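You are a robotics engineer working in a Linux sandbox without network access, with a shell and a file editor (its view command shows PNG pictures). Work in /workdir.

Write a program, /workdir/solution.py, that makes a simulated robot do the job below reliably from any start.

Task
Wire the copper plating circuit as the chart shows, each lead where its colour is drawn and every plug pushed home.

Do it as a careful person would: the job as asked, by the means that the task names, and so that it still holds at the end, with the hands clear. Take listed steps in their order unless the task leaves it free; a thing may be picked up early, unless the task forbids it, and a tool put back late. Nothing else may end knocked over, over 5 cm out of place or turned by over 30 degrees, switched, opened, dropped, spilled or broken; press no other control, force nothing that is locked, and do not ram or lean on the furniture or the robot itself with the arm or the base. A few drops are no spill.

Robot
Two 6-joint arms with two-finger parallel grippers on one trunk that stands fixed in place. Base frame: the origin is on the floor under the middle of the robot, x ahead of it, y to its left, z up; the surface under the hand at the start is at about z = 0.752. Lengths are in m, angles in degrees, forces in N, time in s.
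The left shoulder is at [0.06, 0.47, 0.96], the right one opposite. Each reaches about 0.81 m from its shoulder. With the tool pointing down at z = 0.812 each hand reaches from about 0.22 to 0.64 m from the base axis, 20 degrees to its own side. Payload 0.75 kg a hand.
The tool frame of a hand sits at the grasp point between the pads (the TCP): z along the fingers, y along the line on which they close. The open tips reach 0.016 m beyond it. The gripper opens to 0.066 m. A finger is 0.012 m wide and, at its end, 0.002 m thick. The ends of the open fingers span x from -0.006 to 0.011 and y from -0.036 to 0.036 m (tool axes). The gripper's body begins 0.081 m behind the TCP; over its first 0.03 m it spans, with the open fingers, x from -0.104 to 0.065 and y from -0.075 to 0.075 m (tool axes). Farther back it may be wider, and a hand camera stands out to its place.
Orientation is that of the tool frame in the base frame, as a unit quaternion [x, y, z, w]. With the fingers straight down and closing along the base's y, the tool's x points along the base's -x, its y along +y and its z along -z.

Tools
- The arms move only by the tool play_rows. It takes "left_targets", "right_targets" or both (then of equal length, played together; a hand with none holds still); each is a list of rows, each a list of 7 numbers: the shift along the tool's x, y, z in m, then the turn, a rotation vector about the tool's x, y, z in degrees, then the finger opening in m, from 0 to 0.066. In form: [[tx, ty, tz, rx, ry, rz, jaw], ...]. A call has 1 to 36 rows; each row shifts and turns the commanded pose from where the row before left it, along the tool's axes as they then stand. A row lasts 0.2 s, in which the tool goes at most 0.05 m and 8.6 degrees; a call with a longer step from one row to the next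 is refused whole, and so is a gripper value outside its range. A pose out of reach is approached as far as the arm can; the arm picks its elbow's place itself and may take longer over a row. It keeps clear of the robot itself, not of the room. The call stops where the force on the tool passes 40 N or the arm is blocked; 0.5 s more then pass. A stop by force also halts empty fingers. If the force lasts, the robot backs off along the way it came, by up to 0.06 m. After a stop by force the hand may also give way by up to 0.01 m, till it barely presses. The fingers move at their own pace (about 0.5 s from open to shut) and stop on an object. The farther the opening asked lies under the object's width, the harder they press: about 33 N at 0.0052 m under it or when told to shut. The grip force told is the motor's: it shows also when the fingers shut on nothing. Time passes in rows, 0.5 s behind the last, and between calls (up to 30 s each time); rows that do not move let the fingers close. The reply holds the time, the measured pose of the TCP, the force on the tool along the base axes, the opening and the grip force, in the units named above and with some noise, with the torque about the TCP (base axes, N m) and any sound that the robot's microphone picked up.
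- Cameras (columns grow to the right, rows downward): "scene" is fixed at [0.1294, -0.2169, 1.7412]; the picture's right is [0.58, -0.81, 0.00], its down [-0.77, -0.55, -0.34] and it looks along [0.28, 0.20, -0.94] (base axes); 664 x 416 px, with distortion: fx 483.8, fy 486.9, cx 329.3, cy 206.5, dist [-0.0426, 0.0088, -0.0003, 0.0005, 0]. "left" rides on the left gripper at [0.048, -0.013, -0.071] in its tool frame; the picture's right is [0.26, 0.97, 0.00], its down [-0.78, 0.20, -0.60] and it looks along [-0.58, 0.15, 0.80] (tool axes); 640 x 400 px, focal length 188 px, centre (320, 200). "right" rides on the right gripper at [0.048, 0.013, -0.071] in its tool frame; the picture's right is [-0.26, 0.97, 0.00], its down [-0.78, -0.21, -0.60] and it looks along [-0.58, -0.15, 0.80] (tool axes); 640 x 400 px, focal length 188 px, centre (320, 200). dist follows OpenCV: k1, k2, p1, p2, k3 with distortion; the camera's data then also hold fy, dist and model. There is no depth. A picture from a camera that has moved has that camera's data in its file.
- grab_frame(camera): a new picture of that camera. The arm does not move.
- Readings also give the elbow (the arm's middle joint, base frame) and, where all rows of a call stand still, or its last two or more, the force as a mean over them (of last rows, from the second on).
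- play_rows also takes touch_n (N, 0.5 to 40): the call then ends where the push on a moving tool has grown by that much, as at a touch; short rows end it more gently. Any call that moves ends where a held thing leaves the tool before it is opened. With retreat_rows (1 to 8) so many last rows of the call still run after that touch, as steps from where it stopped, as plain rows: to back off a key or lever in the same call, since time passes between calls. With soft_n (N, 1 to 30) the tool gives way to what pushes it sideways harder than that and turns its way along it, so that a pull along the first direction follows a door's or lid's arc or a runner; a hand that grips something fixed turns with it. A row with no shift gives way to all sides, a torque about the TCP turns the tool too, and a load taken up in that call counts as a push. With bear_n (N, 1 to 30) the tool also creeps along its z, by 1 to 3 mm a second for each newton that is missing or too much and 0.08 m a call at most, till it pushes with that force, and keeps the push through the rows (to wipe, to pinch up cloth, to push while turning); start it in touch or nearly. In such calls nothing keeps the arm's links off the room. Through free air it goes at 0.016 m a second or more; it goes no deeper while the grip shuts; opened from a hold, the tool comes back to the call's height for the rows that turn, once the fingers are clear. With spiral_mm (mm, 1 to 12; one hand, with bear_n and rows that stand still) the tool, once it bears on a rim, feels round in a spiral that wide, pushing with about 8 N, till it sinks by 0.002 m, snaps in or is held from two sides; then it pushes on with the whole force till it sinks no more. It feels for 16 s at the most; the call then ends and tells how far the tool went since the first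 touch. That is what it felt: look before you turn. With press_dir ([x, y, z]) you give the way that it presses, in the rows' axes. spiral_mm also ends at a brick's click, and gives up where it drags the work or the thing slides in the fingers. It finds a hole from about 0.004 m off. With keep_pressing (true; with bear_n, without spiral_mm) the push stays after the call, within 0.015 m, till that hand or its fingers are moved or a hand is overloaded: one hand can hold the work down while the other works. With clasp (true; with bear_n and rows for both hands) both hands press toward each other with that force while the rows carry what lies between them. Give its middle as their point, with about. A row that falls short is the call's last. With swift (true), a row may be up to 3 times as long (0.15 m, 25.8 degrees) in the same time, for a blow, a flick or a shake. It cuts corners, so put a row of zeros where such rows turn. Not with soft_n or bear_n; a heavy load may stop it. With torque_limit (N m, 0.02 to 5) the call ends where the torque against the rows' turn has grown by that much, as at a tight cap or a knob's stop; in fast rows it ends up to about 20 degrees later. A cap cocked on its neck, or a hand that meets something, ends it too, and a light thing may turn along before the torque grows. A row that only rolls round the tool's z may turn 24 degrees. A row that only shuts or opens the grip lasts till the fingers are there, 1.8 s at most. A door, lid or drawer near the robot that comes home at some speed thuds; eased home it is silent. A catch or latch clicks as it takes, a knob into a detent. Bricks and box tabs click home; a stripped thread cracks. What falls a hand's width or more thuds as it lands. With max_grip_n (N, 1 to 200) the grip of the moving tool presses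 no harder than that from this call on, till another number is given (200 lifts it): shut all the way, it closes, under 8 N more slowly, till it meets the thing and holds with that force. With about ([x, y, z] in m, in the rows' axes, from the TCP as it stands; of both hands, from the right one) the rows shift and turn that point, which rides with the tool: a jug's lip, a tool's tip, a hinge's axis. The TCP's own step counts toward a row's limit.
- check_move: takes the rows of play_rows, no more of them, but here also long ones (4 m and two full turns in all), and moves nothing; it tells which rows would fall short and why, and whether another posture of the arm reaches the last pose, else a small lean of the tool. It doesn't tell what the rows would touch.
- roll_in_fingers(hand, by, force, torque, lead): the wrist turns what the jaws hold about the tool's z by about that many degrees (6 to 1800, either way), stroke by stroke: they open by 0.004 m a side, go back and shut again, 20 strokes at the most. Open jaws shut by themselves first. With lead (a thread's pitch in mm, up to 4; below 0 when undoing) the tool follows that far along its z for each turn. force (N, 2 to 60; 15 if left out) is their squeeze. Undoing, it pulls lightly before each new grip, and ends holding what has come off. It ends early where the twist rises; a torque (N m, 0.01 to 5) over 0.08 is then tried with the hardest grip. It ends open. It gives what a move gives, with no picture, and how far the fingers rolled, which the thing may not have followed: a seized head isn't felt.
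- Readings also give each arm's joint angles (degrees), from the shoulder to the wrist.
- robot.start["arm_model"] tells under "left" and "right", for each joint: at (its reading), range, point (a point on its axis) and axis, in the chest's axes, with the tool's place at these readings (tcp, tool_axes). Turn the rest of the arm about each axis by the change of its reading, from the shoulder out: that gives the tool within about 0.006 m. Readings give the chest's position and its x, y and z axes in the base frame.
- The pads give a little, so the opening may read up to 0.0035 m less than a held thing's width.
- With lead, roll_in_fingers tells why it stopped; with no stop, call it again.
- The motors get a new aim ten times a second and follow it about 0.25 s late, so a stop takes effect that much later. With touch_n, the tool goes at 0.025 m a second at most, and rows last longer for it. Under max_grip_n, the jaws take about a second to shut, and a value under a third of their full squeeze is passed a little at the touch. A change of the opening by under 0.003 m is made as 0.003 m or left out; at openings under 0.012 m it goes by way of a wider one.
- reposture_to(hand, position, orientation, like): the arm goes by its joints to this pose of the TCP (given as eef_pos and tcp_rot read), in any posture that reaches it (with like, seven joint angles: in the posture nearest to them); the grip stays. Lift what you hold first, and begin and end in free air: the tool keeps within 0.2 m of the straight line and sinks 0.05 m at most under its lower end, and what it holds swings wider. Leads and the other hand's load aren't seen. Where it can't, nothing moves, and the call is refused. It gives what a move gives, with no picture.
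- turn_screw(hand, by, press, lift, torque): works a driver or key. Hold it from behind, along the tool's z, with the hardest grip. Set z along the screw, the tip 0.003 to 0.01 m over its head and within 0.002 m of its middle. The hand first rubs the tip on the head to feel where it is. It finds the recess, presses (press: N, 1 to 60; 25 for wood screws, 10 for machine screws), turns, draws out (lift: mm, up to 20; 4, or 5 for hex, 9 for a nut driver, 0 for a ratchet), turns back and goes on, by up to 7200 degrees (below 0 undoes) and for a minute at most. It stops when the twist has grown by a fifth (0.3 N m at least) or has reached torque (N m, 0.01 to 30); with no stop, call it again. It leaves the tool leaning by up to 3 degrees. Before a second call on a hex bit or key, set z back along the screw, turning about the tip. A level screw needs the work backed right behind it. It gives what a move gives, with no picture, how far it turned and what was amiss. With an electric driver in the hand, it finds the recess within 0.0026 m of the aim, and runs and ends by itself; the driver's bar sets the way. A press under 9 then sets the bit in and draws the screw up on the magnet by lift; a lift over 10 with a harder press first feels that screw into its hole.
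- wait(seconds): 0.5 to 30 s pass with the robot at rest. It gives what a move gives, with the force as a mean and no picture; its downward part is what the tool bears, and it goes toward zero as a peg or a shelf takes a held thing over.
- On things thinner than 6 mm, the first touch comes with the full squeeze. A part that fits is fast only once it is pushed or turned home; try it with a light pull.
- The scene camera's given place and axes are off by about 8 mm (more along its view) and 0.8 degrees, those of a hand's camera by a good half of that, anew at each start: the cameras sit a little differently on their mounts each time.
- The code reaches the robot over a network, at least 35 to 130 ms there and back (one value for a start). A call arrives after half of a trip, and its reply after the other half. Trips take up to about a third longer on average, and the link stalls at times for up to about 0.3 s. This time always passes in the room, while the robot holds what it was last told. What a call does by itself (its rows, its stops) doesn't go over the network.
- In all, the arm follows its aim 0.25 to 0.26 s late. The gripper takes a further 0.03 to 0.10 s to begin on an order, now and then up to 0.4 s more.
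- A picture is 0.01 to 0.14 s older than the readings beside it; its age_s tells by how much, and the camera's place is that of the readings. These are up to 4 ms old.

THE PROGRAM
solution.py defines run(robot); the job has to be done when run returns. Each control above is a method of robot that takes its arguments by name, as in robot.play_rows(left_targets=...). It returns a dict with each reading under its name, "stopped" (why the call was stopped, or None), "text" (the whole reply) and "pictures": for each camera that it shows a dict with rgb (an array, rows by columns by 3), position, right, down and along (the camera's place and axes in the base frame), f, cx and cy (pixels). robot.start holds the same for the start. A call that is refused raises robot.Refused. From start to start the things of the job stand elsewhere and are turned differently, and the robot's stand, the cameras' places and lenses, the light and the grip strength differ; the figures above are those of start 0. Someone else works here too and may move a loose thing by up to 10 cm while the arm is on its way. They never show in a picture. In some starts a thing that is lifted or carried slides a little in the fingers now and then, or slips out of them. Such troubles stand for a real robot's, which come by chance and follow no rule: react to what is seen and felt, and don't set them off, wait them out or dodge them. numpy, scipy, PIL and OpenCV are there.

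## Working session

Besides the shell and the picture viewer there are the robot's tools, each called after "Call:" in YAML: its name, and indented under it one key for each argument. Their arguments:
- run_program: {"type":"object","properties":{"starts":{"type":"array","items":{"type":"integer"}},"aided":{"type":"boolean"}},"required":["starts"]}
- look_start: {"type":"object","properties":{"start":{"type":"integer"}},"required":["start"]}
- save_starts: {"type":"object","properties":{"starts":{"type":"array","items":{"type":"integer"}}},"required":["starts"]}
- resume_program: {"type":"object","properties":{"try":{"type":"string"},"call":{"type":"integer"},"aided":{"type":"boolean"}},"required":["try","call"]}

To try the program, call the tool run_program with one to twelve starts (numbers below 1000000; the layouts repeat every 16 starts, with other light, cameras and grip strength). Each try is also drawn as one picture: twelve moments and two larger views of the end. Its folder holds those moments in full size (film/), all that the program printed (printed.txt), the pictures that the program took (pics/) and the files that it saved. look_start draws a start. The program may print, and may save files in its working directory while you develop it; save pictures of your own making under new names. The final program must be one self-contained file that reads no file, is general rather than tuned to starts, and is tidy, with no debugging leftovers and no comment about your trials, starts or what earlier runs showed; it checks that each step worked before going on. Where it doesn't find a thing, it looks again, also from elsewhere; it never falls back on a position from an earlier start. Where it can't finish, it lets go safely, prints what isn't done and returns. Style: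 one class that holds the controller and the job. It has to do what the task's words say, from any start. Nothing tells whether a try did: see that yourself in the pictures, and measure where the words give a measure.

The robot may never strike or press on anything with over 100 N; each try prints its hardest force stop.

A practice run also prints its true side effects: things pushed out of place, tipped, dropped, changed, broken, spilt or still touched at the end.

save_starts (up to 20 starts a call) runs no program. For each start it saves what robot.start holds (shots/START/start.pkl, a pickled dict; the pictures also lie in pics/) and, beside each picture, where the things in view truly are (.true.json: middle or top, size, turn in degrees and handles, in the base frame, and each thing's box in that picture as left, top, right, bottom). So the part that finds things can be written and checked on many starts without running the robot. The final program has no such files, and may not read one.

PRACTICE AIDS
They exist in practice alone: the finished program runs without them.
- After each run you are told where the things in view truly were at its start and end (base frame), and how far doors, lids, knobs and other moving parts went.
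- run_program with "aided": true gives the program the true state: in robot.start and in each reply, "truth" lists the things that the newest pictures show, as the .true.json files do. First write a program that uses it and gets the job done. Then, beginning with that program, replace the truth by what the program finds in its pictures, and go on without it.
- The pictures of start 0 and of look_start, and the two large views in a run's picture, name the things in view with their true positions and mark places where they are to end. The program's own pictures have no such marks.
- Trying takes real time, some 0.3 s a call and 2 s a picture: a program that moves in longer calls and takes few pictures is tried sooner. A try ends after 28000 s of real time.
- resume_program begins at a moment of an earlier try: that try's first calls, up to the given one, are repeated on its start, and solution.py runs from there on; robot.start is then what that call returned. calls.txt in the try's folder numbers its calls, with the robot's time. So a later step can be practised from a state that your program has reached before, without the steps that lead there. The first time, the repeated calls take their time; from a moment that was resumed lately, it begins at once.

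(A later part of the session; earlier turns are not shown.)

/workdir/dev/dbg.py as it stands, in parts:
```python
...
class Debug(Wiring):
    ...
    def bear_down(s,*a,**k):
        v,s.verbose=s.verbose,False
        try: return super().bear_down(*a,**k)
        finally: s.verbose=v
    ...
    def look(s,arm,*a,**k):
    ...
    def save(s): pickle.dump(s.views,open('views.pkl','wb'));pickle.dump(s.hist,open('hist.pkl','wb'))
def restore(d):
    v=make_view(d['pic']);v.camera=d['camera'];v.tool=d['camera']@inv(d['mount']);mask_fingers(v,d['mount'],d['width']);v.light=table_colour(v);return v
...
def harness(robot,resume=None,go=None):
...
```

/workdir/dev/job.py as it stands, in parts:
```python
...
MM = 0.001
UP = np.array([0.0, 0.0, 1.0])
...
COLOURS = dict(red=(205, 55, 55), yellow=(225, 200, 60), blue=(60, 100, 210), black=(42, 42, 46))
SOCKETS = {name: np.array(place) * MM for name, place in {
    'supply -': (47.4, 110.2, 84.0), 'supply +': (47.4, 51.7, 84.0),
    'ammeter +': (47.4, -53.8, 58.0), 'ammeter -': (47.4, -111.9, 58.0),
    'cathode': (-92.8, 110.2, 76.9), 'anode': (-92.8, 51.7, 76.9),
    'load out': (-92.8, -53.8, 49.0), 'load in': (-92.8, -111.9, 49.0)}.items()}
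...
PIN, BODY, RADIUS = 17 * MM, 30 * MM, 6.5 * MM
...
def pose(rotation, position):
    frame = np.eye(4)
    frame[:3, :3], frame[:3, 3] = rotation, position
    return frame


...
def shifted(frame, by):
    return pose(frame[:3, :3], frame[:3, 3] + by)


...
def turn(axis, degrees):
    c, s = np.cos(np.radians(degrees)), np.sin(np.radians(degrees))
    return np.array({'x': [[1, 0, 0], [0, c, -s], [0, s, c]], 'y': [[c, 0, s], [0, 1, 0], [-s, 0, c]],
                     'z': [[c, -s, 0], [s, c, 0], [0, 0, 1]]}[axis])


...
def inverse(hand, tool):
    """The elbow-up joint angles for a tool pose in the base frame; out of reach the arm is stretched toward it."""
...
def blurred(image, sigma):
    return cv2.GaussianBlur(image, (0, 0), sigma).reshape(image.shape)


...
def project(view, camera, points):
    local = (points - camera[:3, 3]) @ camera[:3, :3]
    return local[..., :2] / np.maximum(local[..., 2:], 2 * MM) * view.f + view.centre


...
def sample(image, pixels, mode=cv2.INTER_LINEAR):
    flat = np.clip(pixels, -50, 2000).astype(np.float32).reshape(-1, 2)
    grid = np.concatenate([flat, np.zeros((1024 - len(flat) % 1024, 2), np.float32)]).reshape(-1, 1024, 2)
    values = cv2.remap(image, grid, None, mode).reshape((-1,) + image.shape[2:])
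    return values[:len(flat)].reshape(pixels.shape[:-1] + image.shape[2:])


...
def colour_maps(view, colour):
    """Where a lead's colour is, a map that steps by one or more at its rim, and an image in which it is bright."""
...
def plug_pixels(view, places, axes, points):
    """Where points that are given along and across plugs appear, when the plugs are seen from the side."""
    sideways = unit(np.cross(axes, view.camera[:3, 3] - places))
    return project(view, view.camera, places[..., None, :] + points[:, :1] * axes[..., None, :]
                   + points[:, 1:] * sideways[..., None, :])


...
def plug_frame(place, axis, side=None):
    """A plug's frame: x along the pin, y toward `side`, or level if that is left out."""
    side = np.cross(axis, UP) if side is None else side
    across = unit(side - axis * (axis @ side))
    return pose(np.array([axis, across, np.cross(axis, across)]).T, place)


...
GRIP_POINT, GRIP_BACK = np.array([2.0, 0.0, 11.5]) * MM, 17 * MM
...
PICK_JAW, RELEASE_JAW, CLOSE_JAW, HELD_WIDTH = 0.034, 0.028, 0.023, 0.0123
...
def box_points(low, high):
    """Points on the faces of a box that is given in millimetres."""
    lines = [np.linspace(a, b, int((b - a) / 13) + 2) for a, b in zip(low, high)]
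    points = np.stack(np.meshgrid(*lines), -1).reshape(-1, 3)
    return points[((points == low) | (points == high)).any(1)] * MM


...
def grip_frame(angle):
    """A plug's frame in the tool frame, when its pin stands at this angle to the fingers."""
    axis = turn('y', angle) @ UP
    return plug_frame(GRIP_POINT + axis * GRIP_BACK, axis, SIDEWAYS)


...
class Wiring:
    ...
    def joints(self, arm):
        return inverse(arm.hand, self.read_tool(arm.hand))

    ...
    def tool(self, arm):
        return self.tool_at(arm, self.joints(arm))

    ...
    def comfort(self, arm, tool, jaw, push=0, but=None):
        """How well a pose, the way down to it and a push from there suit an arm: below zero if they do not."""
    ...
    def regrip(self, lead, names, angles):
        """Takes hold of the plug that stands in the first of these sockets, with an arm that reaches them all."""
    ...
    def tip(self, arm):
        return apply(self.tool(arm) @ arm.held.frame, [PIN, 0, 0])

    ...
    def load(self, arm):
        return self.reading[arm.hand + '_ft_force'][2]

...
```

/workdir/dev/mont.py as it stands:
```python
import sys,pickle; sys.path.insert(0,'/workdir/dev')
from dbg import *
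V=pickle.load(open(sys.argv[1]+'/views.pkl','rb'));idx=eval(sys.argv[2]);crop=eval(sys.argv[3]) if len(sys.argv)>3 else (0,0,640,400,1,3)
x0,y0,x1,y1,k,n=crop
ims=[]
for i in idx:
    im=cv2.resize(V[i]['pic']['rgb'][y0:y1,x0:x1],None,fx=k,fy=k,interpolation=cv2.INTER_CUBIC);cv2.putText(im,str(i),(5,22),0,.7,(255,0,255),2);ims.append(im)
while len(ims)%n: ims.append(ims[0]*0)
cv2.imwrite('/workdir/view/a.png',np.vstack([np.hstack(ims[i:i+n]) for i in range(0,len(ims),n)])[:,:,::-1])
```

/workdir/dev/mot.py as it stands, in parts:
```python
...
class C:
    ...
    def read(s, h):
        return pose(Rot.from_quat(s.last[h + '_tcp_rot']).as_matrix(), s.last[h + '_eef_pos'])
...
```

View /workdir/view/a.png

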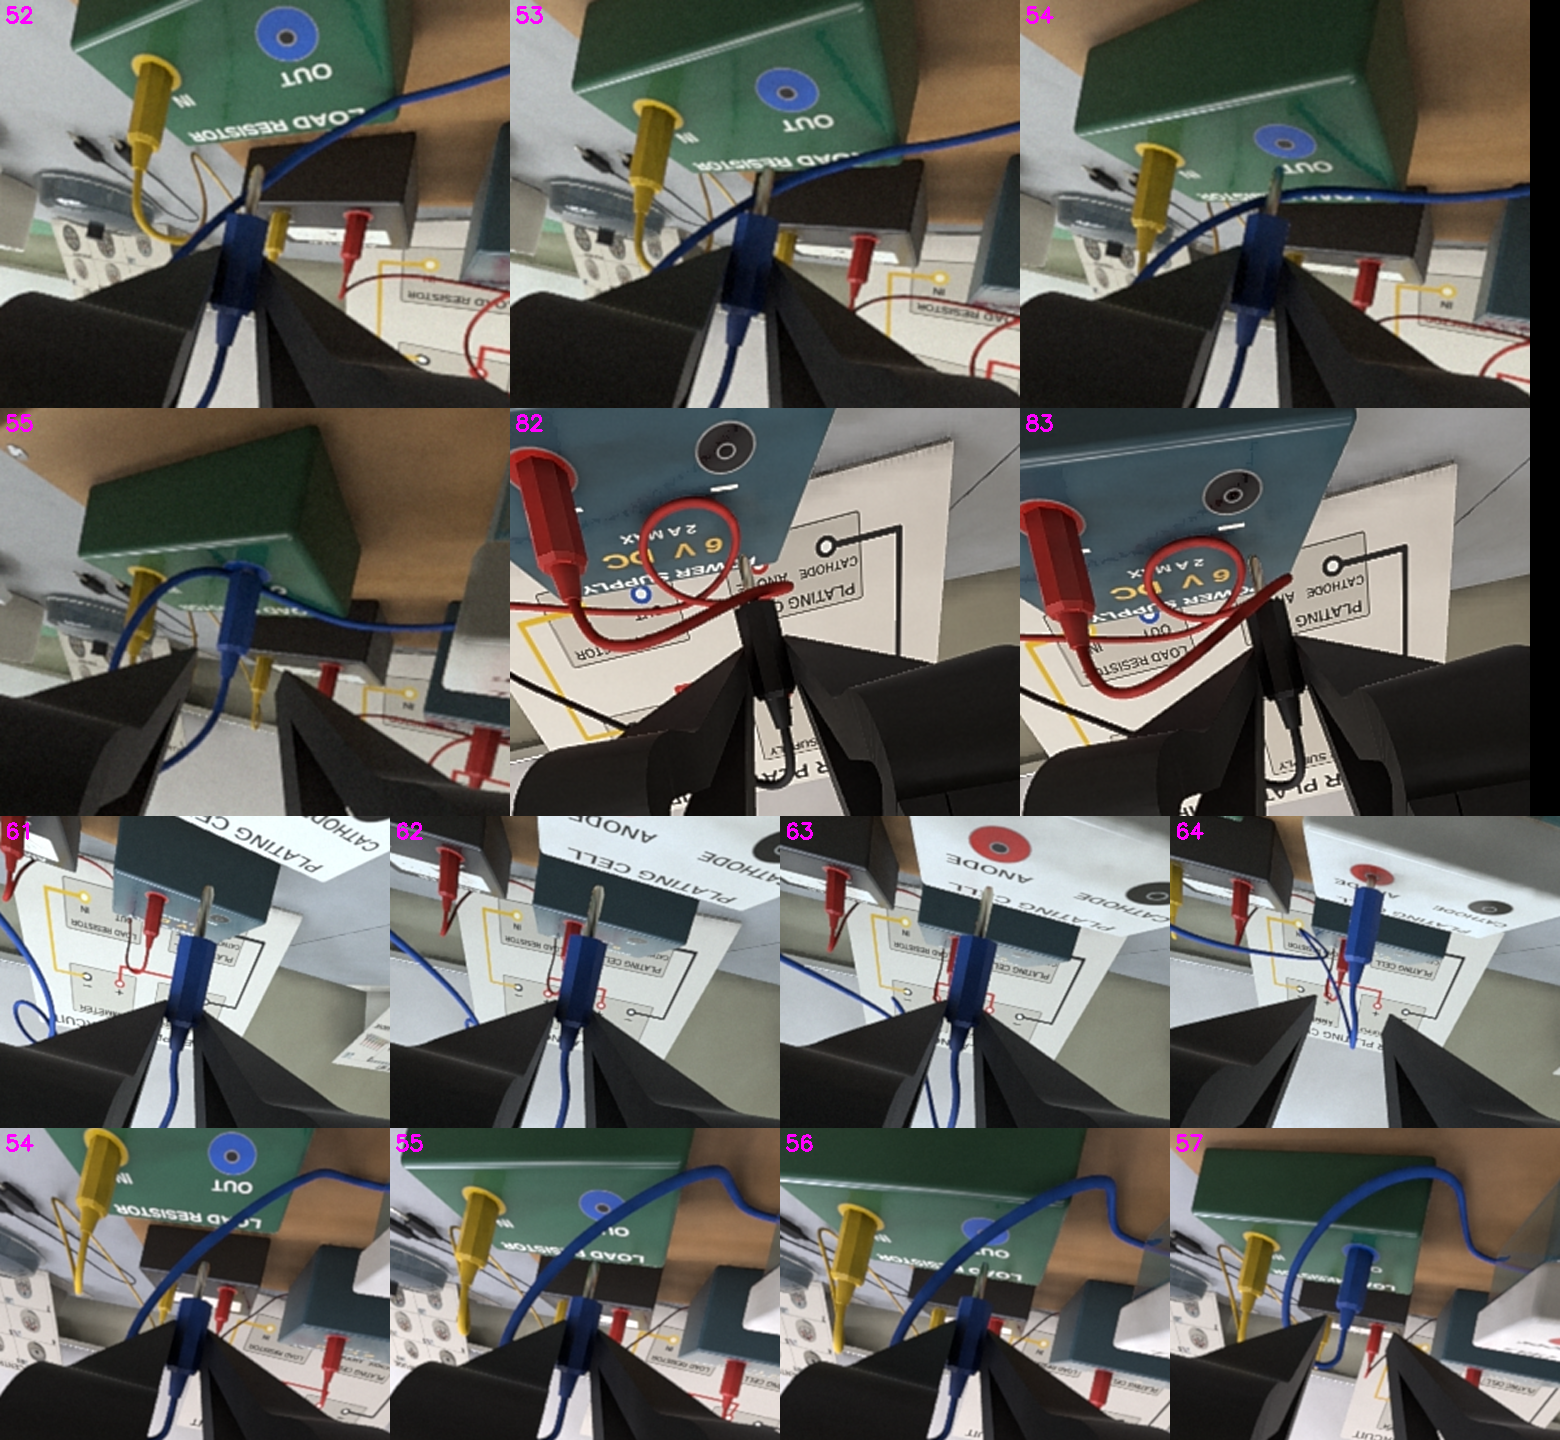

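```bash
cd /workdir; grep -H "slipped\|left the tool\|not where it was\|thud\|not to be seen" runs/01[1-9]_*/log.txt runs/01[1-9]_*/printed.txt 2>/dev/null | grep -v "^.*:#.*left the tool" | sed 's/lag \[[^]]*\]//' | cut -c1-190 | sort | uniq -c | head -50; sed -n 1,32p runs/019_start152/log.txt | grep "seen\|CHECK"; awk '/CHECKPOINT red 6/,/CHECKPOINT red 40/' runs/019_start150/log.txt | grep -v "press\|hover" | cut -c1-220 | sed -n 14,36p
```

```text
      4 runs/012_start112/log.txt:red lead: the plug is not where it was
      1 runs/012_start112/printed.txt:home 1, calls 251, clock 309, real 556 ['red lead: the plug is no longer in supply +', 'red lead: the plug is not where it was', 'red lead: the plug is not wher
      4 runs/015_start114/log.txt:blue lead: the plug is not where it was
      1 runs/015_start114/printed.txt: home 7, calls 416, clock 602, real 1306 ['blue lead: no grip on the plug suits its socket', 'blue lead: the plug is not where it was', 'blue lead: the plug is 
      1 runs/018_start146/log.txt:black lead: the plug is not to be seen in the fingers
      1 runs/018_start146/printed.txt: home 8, calls 443, clock 571, real 1149 ['black lead: the plug is not to be seen in the fingers']
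      1 runs/019_start150/log.txt:#21 left 16 t 35.3 at [-121.   256.3  524.2]  F [0.6, -0.2, -3.1] w 0.0122 30.7   ['heard: thud']
      1 runs/019_start152/log.txt:right arm: the right arm was stopped: stopped in row 5 (right hand): the held thing left the tool; the commanded pose is now the measured one
      1 runs/019_start158/log.txt:blue lead: the left arm was stopped: stopped in row 3 (left hand): the held thing left the tool; the commanded pose is now the measured one
CHECKPOINT red 6
  * seen red [-153.1  204.3    6.5] yaw -19.4 pitch -0.0 q 0.74 sh 1.00 like 1.00 0 0.01
  * seen red [-138.3  245.8    6.3] yaw -19.5 pitch -0.1 q 0.74 sh 1.00 like 0.99 0 0.00
#14 left 2 t 21.3 at [-57.9 250.1  17.7] lag [-0.2 -0.4 -0.1 -0.4  0.4  0. ] F [-5.5, 3.9, 2.2] w 0.023 0.0   
#15 left 2 t 22.3 at [-55.7 249.2  13.1] lag [-0.2 -0.3  0.  -0.3  0.4 -0.1] F [-7.7, 5.0, 1.9] w 0.023 0.1   
#16 look 5 left False None
       truth red [-69.5 250.    7. ] yaw -5 tilt 90 | red [-73.5 207.    7. ] yaw -5 tilt 90 ; tool pitch 33.0 
  * aside [-0.1]
#17 left 4 t 24.0 at [-55.  248.8  12.9] lag [-0.1 -0.2 -0.3 -0.4  0.5  0.2] F [-4.5, 3.3, 5.7] w 0.0123 30.8 {'max_grip_n': 200}  
  * expected red [17.4 -0.  20. ] ang 57.0 lean -0.0 q 0.00
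#18 left 4 t 25.4 at [-54.5 249.3  70.2] lag [-0.1  2.4 -0.3  0.1  0.2  0.2] F [-0.5, 0.3, -2.4] w 0.0123 30.4   
#19 look 6 left True q 0.39 n 85 s 0.2 [-0.5 -0.3 -0.2] [-0.  -0.1  0.1]
       truth red [-68.5 251.   64. ] yaw -5 tilt 91 | red [-73.5 207.    7. ] yaw -5 tilt 90 ; tool pitch 33.3 held centre [-68.6 250.1  63. ]
  * held red [17.5 -0.6 20.4] ang 56.5 lean -1.8 q 0.57  0.57 0.57
  * landing [-80. 220.   0.]
#20 left 24 t 31.5 at [  7.2 262.6 522.3] lag [ 0.2  0.7  1.7 -0.4 -0.3 -0.2] F [-0.6, 0.3, -4.0] w 0.0123 29.5   
#21 left 16 t 35.3 at [-121.   256.3  524.2] lag [ 0.1  1.   0.8 -0.  -0.2  0.2] F [0.6, -0.2, -3.1] w 0.0122 30.7   ['heard: thud']
#22 left 21 t 40.1 at [  9.9 252.2 268.6] lag [-0.2 -0.9  0.  -0.1  0.1  0. ] F [0.1, -0.8, 2.6] w 0.0122 29.9   
#23 left 12 t 43.0 at [ 40.1  55.1 168.2] lag [ 0.2 -0.7  0.5 -0.5  0.3  0.1] F [-5.0, 7.4, 1.0] w 0.0122 30.2   
#24 look 7 left True q 0.57 n 246 s 0.3 [-0.5  0.8  1.5] [-0.3  0.3  0.1]
       truth red [ 48.5  52.  154. ] yaw -25 tilt 2 ; tool pitch 56.4 held centre [ 48.3  52.  155.2]
  * held red [17.7 -0.2 19.9] ang 58.9 lean -0.8 q 0.56  0.56 0.53
#25 left 5 t 45.4 at [ 39.8  54.  151.7] lag [ 0.1 -0.5 -0.7 -1.2  0.3  1. ] F [0.3, -1.2, 1.9] w 0.0122 30.6   
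#26 look 8 left True q 0.51 n 290 s 0.2 [-0.1  0.4  0.3] [0.1 0.  0.1]
       truth red [ 47.5  51.  137. ] yaw -26 tilt 1 ; tool pitch 58.5 held centre [ 47.3  50.7 137.9]
  * held red [17.5 -0.1 20.3] ang 58.6 lean -0.7 q 0.60  0.60 0.56
```

```bash
cd /workdir; cat > solution.py <<'E'
import sys
sys.path.insert(0, '/workdir/dev')
from dbg import *
def go(c):
    lead=c.leads[0];arm=c.regrip(lead,['ammeter +','supply +'],(52,45))
    line=c.tool(arm);z0=c.tip(arm)[2];rose=0
    for i in range(45):
        sway = np.sin(2.1 * i) * line[:3, 1] + 0.6 * np.sin(1.2 * i) * np.cross(line[:3, 1], UP)
        z=c.tool(arm)[2,3]
        stride=np.clip(14+c.load(arm),-2,4)*1.5*MM
        if c.joints(arm)[1]-inverse(arm.hand,arm.command)[1]>5: stride=min(stride,0)
        try: c.bear_down(arm,line,-stride-rose/2,-rose,sway*np.radians(2.5*(i>4)))
        except RuntimeError: pass
        rose=np.clip(c.tool(arm)[2,3]-z,0,5*MM)
        if i%6==5: c.look(arm)
        if c.tip(arm)[2]>z0+0.02: break
    c.look(arm)
def run(robot):
    harness(robot,('019_start152',40),go)
E
```

```text
(no output)
```

Call:
resume_program:
  try: "019_start152"
  call: 40
  aided: true

```text
start 152: the program ran to its end; ended at 74 s after 19 calls; force stops 0; side effects: pl red plug a is still touched; picture: runs/022_start152/film.png
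truly, at the start (base frame, m): red test lead middle [0.474, 0.199, 0.742]; red banana plug middle [0.341, 0.243, 0.747], turned -110.0 degrees; red banana plug middle [0.326, 0.202, 0.747], turned -110.0 degrees; yellow test lead middle [0.456, -0.26, 0.743]; yellow banana plug middle [0.326, -0.195, 0.747], turned -108.0 degrees; yellow banana plug middle [0.312, -0.237, 0.747], turned -108.0 degrees; blue test lead middle [0.583, 0.28, 0.743]; blue banana plug middle [0.447, 0.331, 0.747], turned -102.0 degrees; blue banana plug middle [0.438, 0.288, 0.747], turned -102.0 degrees; black test lead middle [0.584, -0.339, 0.742]; black banana plug middle [0.445, -0.329, 0.747], turned -96.0 degrees; black banana plug middle [0.44, -0.373, 0.747], turned -96.0 degrees
truly, at the end (base frame, m): red test lead middle [0.51, 0.096, 0.815]; red banana plug middle [0.518, -0.042, 0.845], turned -107.0 degrees; red banana plug middle [0.329, 0.179, 0.747], turned 84.0 degrees; yellow test lead middle [0.456, -0.26, 0.743]; yellow banana plug middle [0.326, -0.195, 0.747], turned -108.0 degrees; yellow banana plug middle [0.312, -0.237, 0.747], turned -108.0 degrees; blue test lead middle [0.583, 0.28, 0.743]; blue banana plug middle [0.447, 0.331, 0.747], turned -102.0 degrees; blue banana plug middle [0.438, 0.288, 0.747], turned -102.0 degrees; black test lead middle [0.584, -0.339, 0.742]; black banana plug middle [0.445, -0.329, 0.747], turned -96.0 degrees; black banana plug middle [0.44, -0.373, 0.747], turned -96.0 degrees; wiring chart middle [0.813, -0.056, 0.873], turned -83.0 degrees; red bottle cap middle [0.565, 0.588, 0.76], turned -90.0 degrees
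 home 1, calls 59, clock 74, real 38 []
```

```bash
cd /workdir; cut -c1-200 runs/022_start152/log.txt | sed -n '12,$p' | grep -v "look"
```

```text
#47 right 4 t 66.3 at [ 40.1 -53.7  83.5] lag [ 0.  -0.4 -0.1  0.6  0.4 -0.7] F [-9.9, -9.1, 5.8] w 0.013 33.1 {'max_grip_n': 200}  
  * expected red [14.7 -0.  21. ] ang 51.8 lean -0.0 q 0.00
  * press [  0.1   0.8 -16.1] [-0.1 -0.   0.1] lag [ 0.   0.1  0.1  0.7  0.3 -0.7] F [-8.1, -6.0, 4.3] 0.013
  * press [  0.    0.9 -16. ] [ 0.2  0.1 -0.2] lag [ 0.   0.5  0.3  1.1  0.3 -0.7] F [-8.2, -8.2, -0.3] 0.013
  * press [  0.    0.9 -16. ] [ 0.2  0.1 -0.2] lag [ 0.   0.9  0.4  1.4  0.3 -0.6] F [-11.5, -11.2, -2.0] 0.013
  * press [  0.1   0.8 -15.9] [ 0.   0.1 -0.1] lag [ 0.   1.4  0.6  1.7  0.3 -0.9] F [-10.9, -10.0, -4.9] 0.013
  * press [  0.1   0.9 -15.9] [-0.   0.1 -0. ] lag [-0.   1.8  0.7  2.   0.3 -1. ] F [-9.0, -7.1, -5.6] 0.013
  * press [  2.1   1.2 -13. ] [ 0.5 -1.6 -0.4] lag [-0.2  2.   0.6  2.6  0.1 -1.1] F [-10.1, -8.5, -8.9] 0.013
       truth red [ 47.5 -52.   72. ] yaw -22 tilt 3 ; tool pitch 53.5 held centre [ 49.  -52.9  73.4]
  * press [  2.3   1.  -12.8] [-0.1 -1.3  0.4] lag [ 0.   3.1  0.5  0.9  0.7 -0.4] F [-5.7, -4.6, -5.8] 0.013
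  * press [  1.7   0.9 -13.1] [0.7 1.3 0.5] lag [-0.1  3.6  0.7  0.5  0.4 -0.4] F [-2.4, -1.8, -8.7] 0.013
  * press [ 4.   1.5 -7.6] [ 1.  -1.1 -0.4] lag [-0.5  3.6  0.2  2.1 -0.  -1.4] F [-3.6, -2.2, -8.7] 0.013
#58 right 1 t 74.4 at [ 43.  -44.6 118.4] lag [-0.2  2.3  0.2  0.1 -0.5  0.1] F [-0.2, 0.7, -3.1] w 0.013 33.1   ['heard: pop']
  * press [ 4.8 10.7 19.2] [ 1.  -2.5  0.8] lag [-0.2  2.3  0.2  0.1 -0.5  0.1] F [-0.2, 0.7, -3.1] 0.013
       truth red [ 49.5 -42.  105. ] yaw -17 tilt 7 ; tool pitch 54.5 held centre [ 51.4 -43.2 106.4]
```

```bash
cd /workdir; cat > dev/t41.py <<'E'
import sys; sys.path.insert(0,'/workdir/dev')
from dbg import *
from multiprocessing import Pool
from PIL import Image
c=Wiring.__new__(Wiring); vars(c).update(pickle.load(open('runs/019_start152/state_40.pkl','rb')))
def g2(frame,angle,roll,swing):
    axis=turn('z',swing)@frame[:3,0]
    f=plug_frame(frame[:3,3]+(axis-frame[:3,0])*GRIP_BACK,axis)
    return shifted(f@pose(turn('x',roll),np.zeros(3))@inv(grip_frame(angle)),(0.5+abs(roll)/8)*MM*UP)
def job(a):
    bx,by,yaw=a;arm=c.arms[0];arm.errors=np.zeros(18);arm.board=pose(np.eye(3),[bx,by,.74]);c.standing=set(SOCKETS)-{'supply -'}
    out=np.zeros((14,16),int)
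    for i,x in enumerate(np.arange(14)*.02-.19):
        for j,y in enumerate(np.r_[.173,.177,.181,.185,.19,.2,.21,.22,.24,.26,.28,.3,.32,.34,.37,.4]):
            ax=turn('z',yaw)@[-1,0,0];fr=plug_frame(np.array([x,y,RADIUS])+ax*.015,ax)
            for level,fam in enumerate(([(0,0)],[(-12,0),(12,0),(-24,0),(24,0)],[(r,s) for r in(0,-15,15) for s in(-20,20)])):
                if any(c.comfort(arm,g2(fr,an,r,s),PICK_JAW)>=0 for r,s in fam for an in range(53,102,8)): out[i,j]=3-level;break
    return out
A=[(bx,by,yaw) for bx,by in((.418,.05),(.468,-.15)) for yaw in range(-180,180,30)]
with Pool(8) as p: R=p.map(job,A)
pal=np.array([(200,0,0),(230,160,0),(60,120,255),(0,170,0)],np.uint8)
im=Image.new('RGB',(12*120,2*110))
for k,o in enumerate(R): im.paste(Image.fromarray(pal[o[::-1,::-1]]).resize((112,98),0),(k%12*120,k//12*110))
im.save('view/a.png')
E
nproc; time python3 dev/t41.py
```

```text
2
real	0m19.634s
user	0m34.170s
sys	0m3.958s
```

View /workdir/view/a.png

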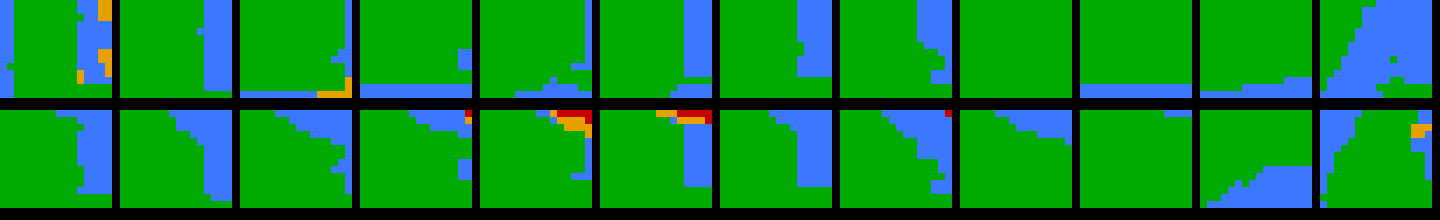

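```bash
cd /workdir; cat > dev/t42.py <<'E'
import sys; sys.path.insert(0,'/workdir/dev')
from dbg import *
def cord_at_pin(view, frame, standing):
    known = np.zeros_like(view.free)
    for name, place in SOCKETS.items():
        corners = place + box_points((-10, -10, 0), (10, 10, 42 * (name in standing)))
        if ((corners - view.camera[:3, 3]) @ view.camera[:3, 2]).min() > 0.02:
            cv2.fillConvexPoly(known, cv2.convexHull(np.int32(project(view, view.camera, corners))), 1)
    pixels = plug_pixels(view, frame[:3, 3], frame[:3, 0], np.mgrid[2.5:17.1:0.5, -8:8.1:0.5].reshape(2, -1).T * MM)
    out=[]
    for colour in COLOURS:
        m=colour_maps(view, colour)[0]
        if colour=='black':
            rgb = blurred(view.rgb, 0.6) / np.float32(view.light)
            m&=(cv2.morphologyEx(rgb.max(2), cv2.MORPH_BLACKHAT, np.ones((11, 11))) > 0.12)
        thick = cv2.morphologyEx(np.uint8(m), cv2.MORPH_OPEN, np.ones((3,3)))
        out.append(sample(np.float32(thick*(1-known)), pixels).mean())
    return out
items=pickle.load(open('dev/t40.pkl','rb'));cur=None
for run,i,name in items:
    if cur!=run: V=pickle.load(open(run+'/views.pkl','rb'));cur=run
    o=[]
    for k in (i-1,i):
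        d=V[k];v=restore(d);o.append(cord_at_pin(v,v.tool@d['held']['frame'],d['standing']))
    o=np.array(o)*100
    if o[1,:3].max()>1 or (o[1,3]>3 and d['held']['colour']=='black'): print(run[-3:],i,name,d['held']['colour'],o[0],o[1])
E
time python3 dev/t42.py
```

```text
146 8 ammeter + red [0.  2.5 0.  0. ] [0.  1.8 0.  5.7]
146 33 load in yellow [ 0.   7.4  0.  11.5] [0.  4.8 0.  8.1]
146 69 supply - black [0.  1.2 0.  0. ] [0.  0.  0.  4.1]
153 8 ammeter + red [0.  1.7 1.7 1.1] [ 1.3  0.   0.  11.2]
153 49 anode blue [0.  0.  8.6 4.9] [0.  0.  5.1 0. ]
153 64 supply - black [0.  0.6 0.  4. ] [0.  0.  0.  9.8]
154 44 load in yellow [ 0.  18.4  0.  21. ] [0.  4.8 0.  5.2]
154 60 anode blue [0.  0.  6.2 0.1] [0.  0.  2.6 9.6]
154 68 supply - black [0. 0. 0. 0.] [0.  0.  0.  7.6]
154 77 cathode black [0.  0.  0.  1.5] [0. 0. 0. 6.]
157 45 load in yellow [ 0.   0.7  0.  13.4] [ 0.   2.5  0.  11.6]
157 74 anode blue [ 0.   0.   0.9 17.3] [ 0.   0.   3.4 23.7]
145 48 load in yellow [0.  0.1 0.  1.2] [0.  2.3 0.  7. ]
145 60 load in yellow [0.  3.8 0.  0. ] [0.  3.7 0.  2.7]
145 78 anode blue [0.  0.  4.2 1.4] [0.  0.  3.1 4.4]
145 87 supply - black [0.  0.  0.  3.7] [0.  0.  0.  7.5]
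147 78 supply - black [0.  0.  0.  2.3] [ 0.   0.   0.  10.2]
148 9 ammeter + red [0.3 0.  0.  0. ] [1.8 0.  0.  2.8]
148 20 supply + red [0.3 3.9 0.  0. ] [1.1 0.  0.  6.4]
148 56 anode blue [0.  0.  9.3 3.2] [0.  0.  2.5 3.1]
148 67 supply - black [0.  0.  0.  2.2] [0.  0.  0.  6.6]
150 25 supply + red [ 0.   0.   0.  11.4] [ 1.5  0.   0.  15.5]
150 43 load in yellow [0.  1.1 0.  0. ] [ 0.   3.6  0.  10.5]
150 54 load out blue [ 0.   0.  11.2 11.1] [0.  0.  8.3 6.1]
150 84 supply - black [28.1  0.   0.   3.2] [32.6  0.   0.  13. ]
151 16 ammeter + red [0.1 0.  0.  0.2] [4.5 0.  0.  9.8]
151 79 supply - black [0. 0. 0. 0.] [ 0.   0.   0.  11.9]
151 88 cathode black [0.  0.  0.  1.6] [0. 0. 0. 5.]
152 69 ammeter - yellow [ 0.   0.7  0.  15.5] [ 0.   1.4  0.  13.5]
152 78 load in yellow [ 0.   1.2  0.  15.6] [0.  2.4 0.  9.4]
155 9 ammeter + red [0. 0. 0. 0.] [ 1.5  0.   0.  10.1]
155 39 load in yellow [0.  0.4 0.  1.4] [0.  2.  0.  4.4]
155 64 anode blue [0.  0.  0.1 7. ] [0.  0.  6.3 9.3]
155 73 supply - black [0.  0.  0.  0.6] [0.  0.  0.  9.1]
156 45 load in yellow [ 0.   0.7  0.  10.3] [0.  1.5 0.  2.4]
156 70 anode blue [ 0.   0.   5.6 27.4] [ 0.   0.   1.2 19.4]
156 79 supply - black [ 0.   0.   0.  10.1] [ 0.   0.   0.  12.8]
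158 16 ammeter + red [0.  0.  1.7 0. ] [1.7 0.  0.  8.7]
158 56 anode blue [ 0.   0.  10.9 13.9] [ 0.   0.  10.1 16.5]
158 63 load out blue [ 0.   0.  14.7  5.3] [ 0.   0.  11.6  4.4]
158 78 anode blue [ 0.   0.   8.9 25. ] [ 0.   0.   5.3 22.8]
158 101 supply - black [0.  0.  0.  0.7] [ 0.   0.   0.  10.8]
159 11 ammeter + red [0.  0.  0.  0.4] [ 3.2  0.   0.  10.3]
159 75 supply - black [0.  0.  0.  2.8] [0.  0.  0.  9.4]
160 38 load in yellow [ 0.  0.  0. 29.] [ 0.   2.2  0.  22.7]
160 65 supply - black [0.  0.  0.  0.9] [ 0.   0.   0.  10.8]
165 20 supply + red [1.1 6.4 0.  1.2] [1.3 0.4 0.  6.5]
165 38 load in yellow [0.  0.3 0.  2.2] [0.  1.5 0.  5.5]
165 58 anode blue [ 0.   0.   7.4 11.5] [0.  0.  4.7 0. ]
165 70 supply - black [0.  0.  0.  0.8] [0. 0. 0. 7.]
real	0m19.194s
user	0m17.746s
sys	0m1.360s
```

```bash
cd /workdir; python3 - <<'E'
s=open('dev/t42.py').read()
s=s.replace("np.mgrid[2.5:17.1:0.5, -8:8.1:0.5].reshape(2, -1).T * MM","np.array([(a,s*b) for a in np.arange(2.5,17.1,.5) for s in(-1,1) for b in np.arange(3.5,8.1,.5)])*MM").replace("np.ones((3,3))","np.ones((4,4))")
open('dev/t42.py','w').write(s)
E
python3 dev/t42.py;  python3 dev/mont.py runs/019_start158 "[56,57,63,64,78,80]" "(180,20,480,260,1.5,3)"
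```

```text
146 33 load in yellow [ 0.  11.   0.   7.1] [0.  4.5 0.  6.6]
153 49 anode blue [0.  0.  2.5 0. ] [0. 0. 1. 0.]
154 77 cathode black [0. 0. 0. 0.] [0.  0.  0.  5.7]
157 74 anode blue [ 0.   0.   2.9 13.7] [ 0.   0.   4.  27.4]
148 56 anode blue [0.  0.  9.1 0. ] [0.  0.  1.1 0.5]
150 54 load out blue [ 0.   0.  14.4  4.6] [0.  0.  2.7 0.1]
150 84 supply - black [22.7  0.   0.   0. ] [36.8  0.   0.   6.8]
155 64 anode blue [0.  0.  0.8 0.5] [0.  0.  9.  3.9]
156 70 anode blue [ 0.   0.   9.2 26. ] [ 0.   0.   3.  16.8]
158 56 anode blue [ 0.   0.  11.2 10.2] [ 0.   0.   9.9 20.6]
158 63 load out blue [ 0.   0.  16.9  4.4] [0.  0.  8.5 3.7]
158 78 anode blue [ 0.   0.  10.7 25.7] [ 0.   0.   4.1 24.3]
165 58 anode blue [ 0.   0.   3.4 14.3] [0.  0.  1.1 0. ]
```

View /workdir/view/a.png

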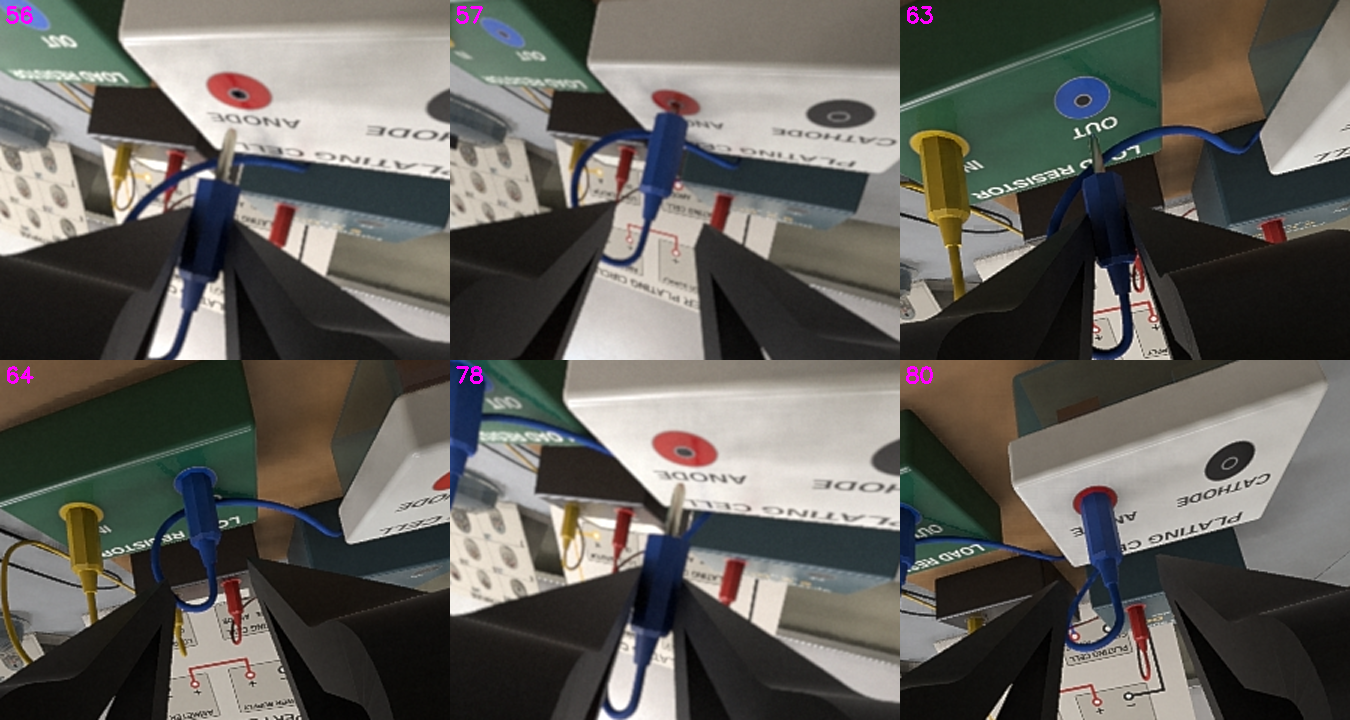

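```bash
cd /workdir; python3 - <<'E'
s=open('dev/t42.py').read()
s=s.replace("np.array([(a,s*b) for a in np.arange(2.5,17.1,.5) for s in(-1,1) for b in np.arange(3.5,8.1,.5)])*MM","np.array([(a,b) for b in (-8,-6.5,-5,-3.5,3.5,5,6.5,8) for a in np.arange(1.5,18,.5)])*MM").replace("np.ones((4,4))","np.ones((3,3))")
s=s.replace("pixels).mean())","pixels).reshape(8,-1).sum(1).__mul__(.005).clip(0,.04).mean()*(np.sort(sample(np.float32(thick*(1-known)), pixels).reshape(8,-1).sum(1))[1]>1))")
s=s.replace("if o[1,:3].max()>1 or (o[1,3]>3 and","if o[1,:3].max()>.1 or (o[1,3]>.1 and")
open('dev/t42.py','w').write(s)
E
python3 dev/t42.py
```

```text
150 54 load out blue [0.  0.  2.4 0. ] [0.  0.  1.9 0. ]
150 84 supply - black [3.5 0.  0.  0. ] [3.2 0.  0.  0. ]
158 56 anode blue [0.  0.  2.4 0. ] [0.  0.  2.3 0. ]
158 63 load out blue [0.  0.  3.5 0. ] [0. 0. 3. 0.]
```

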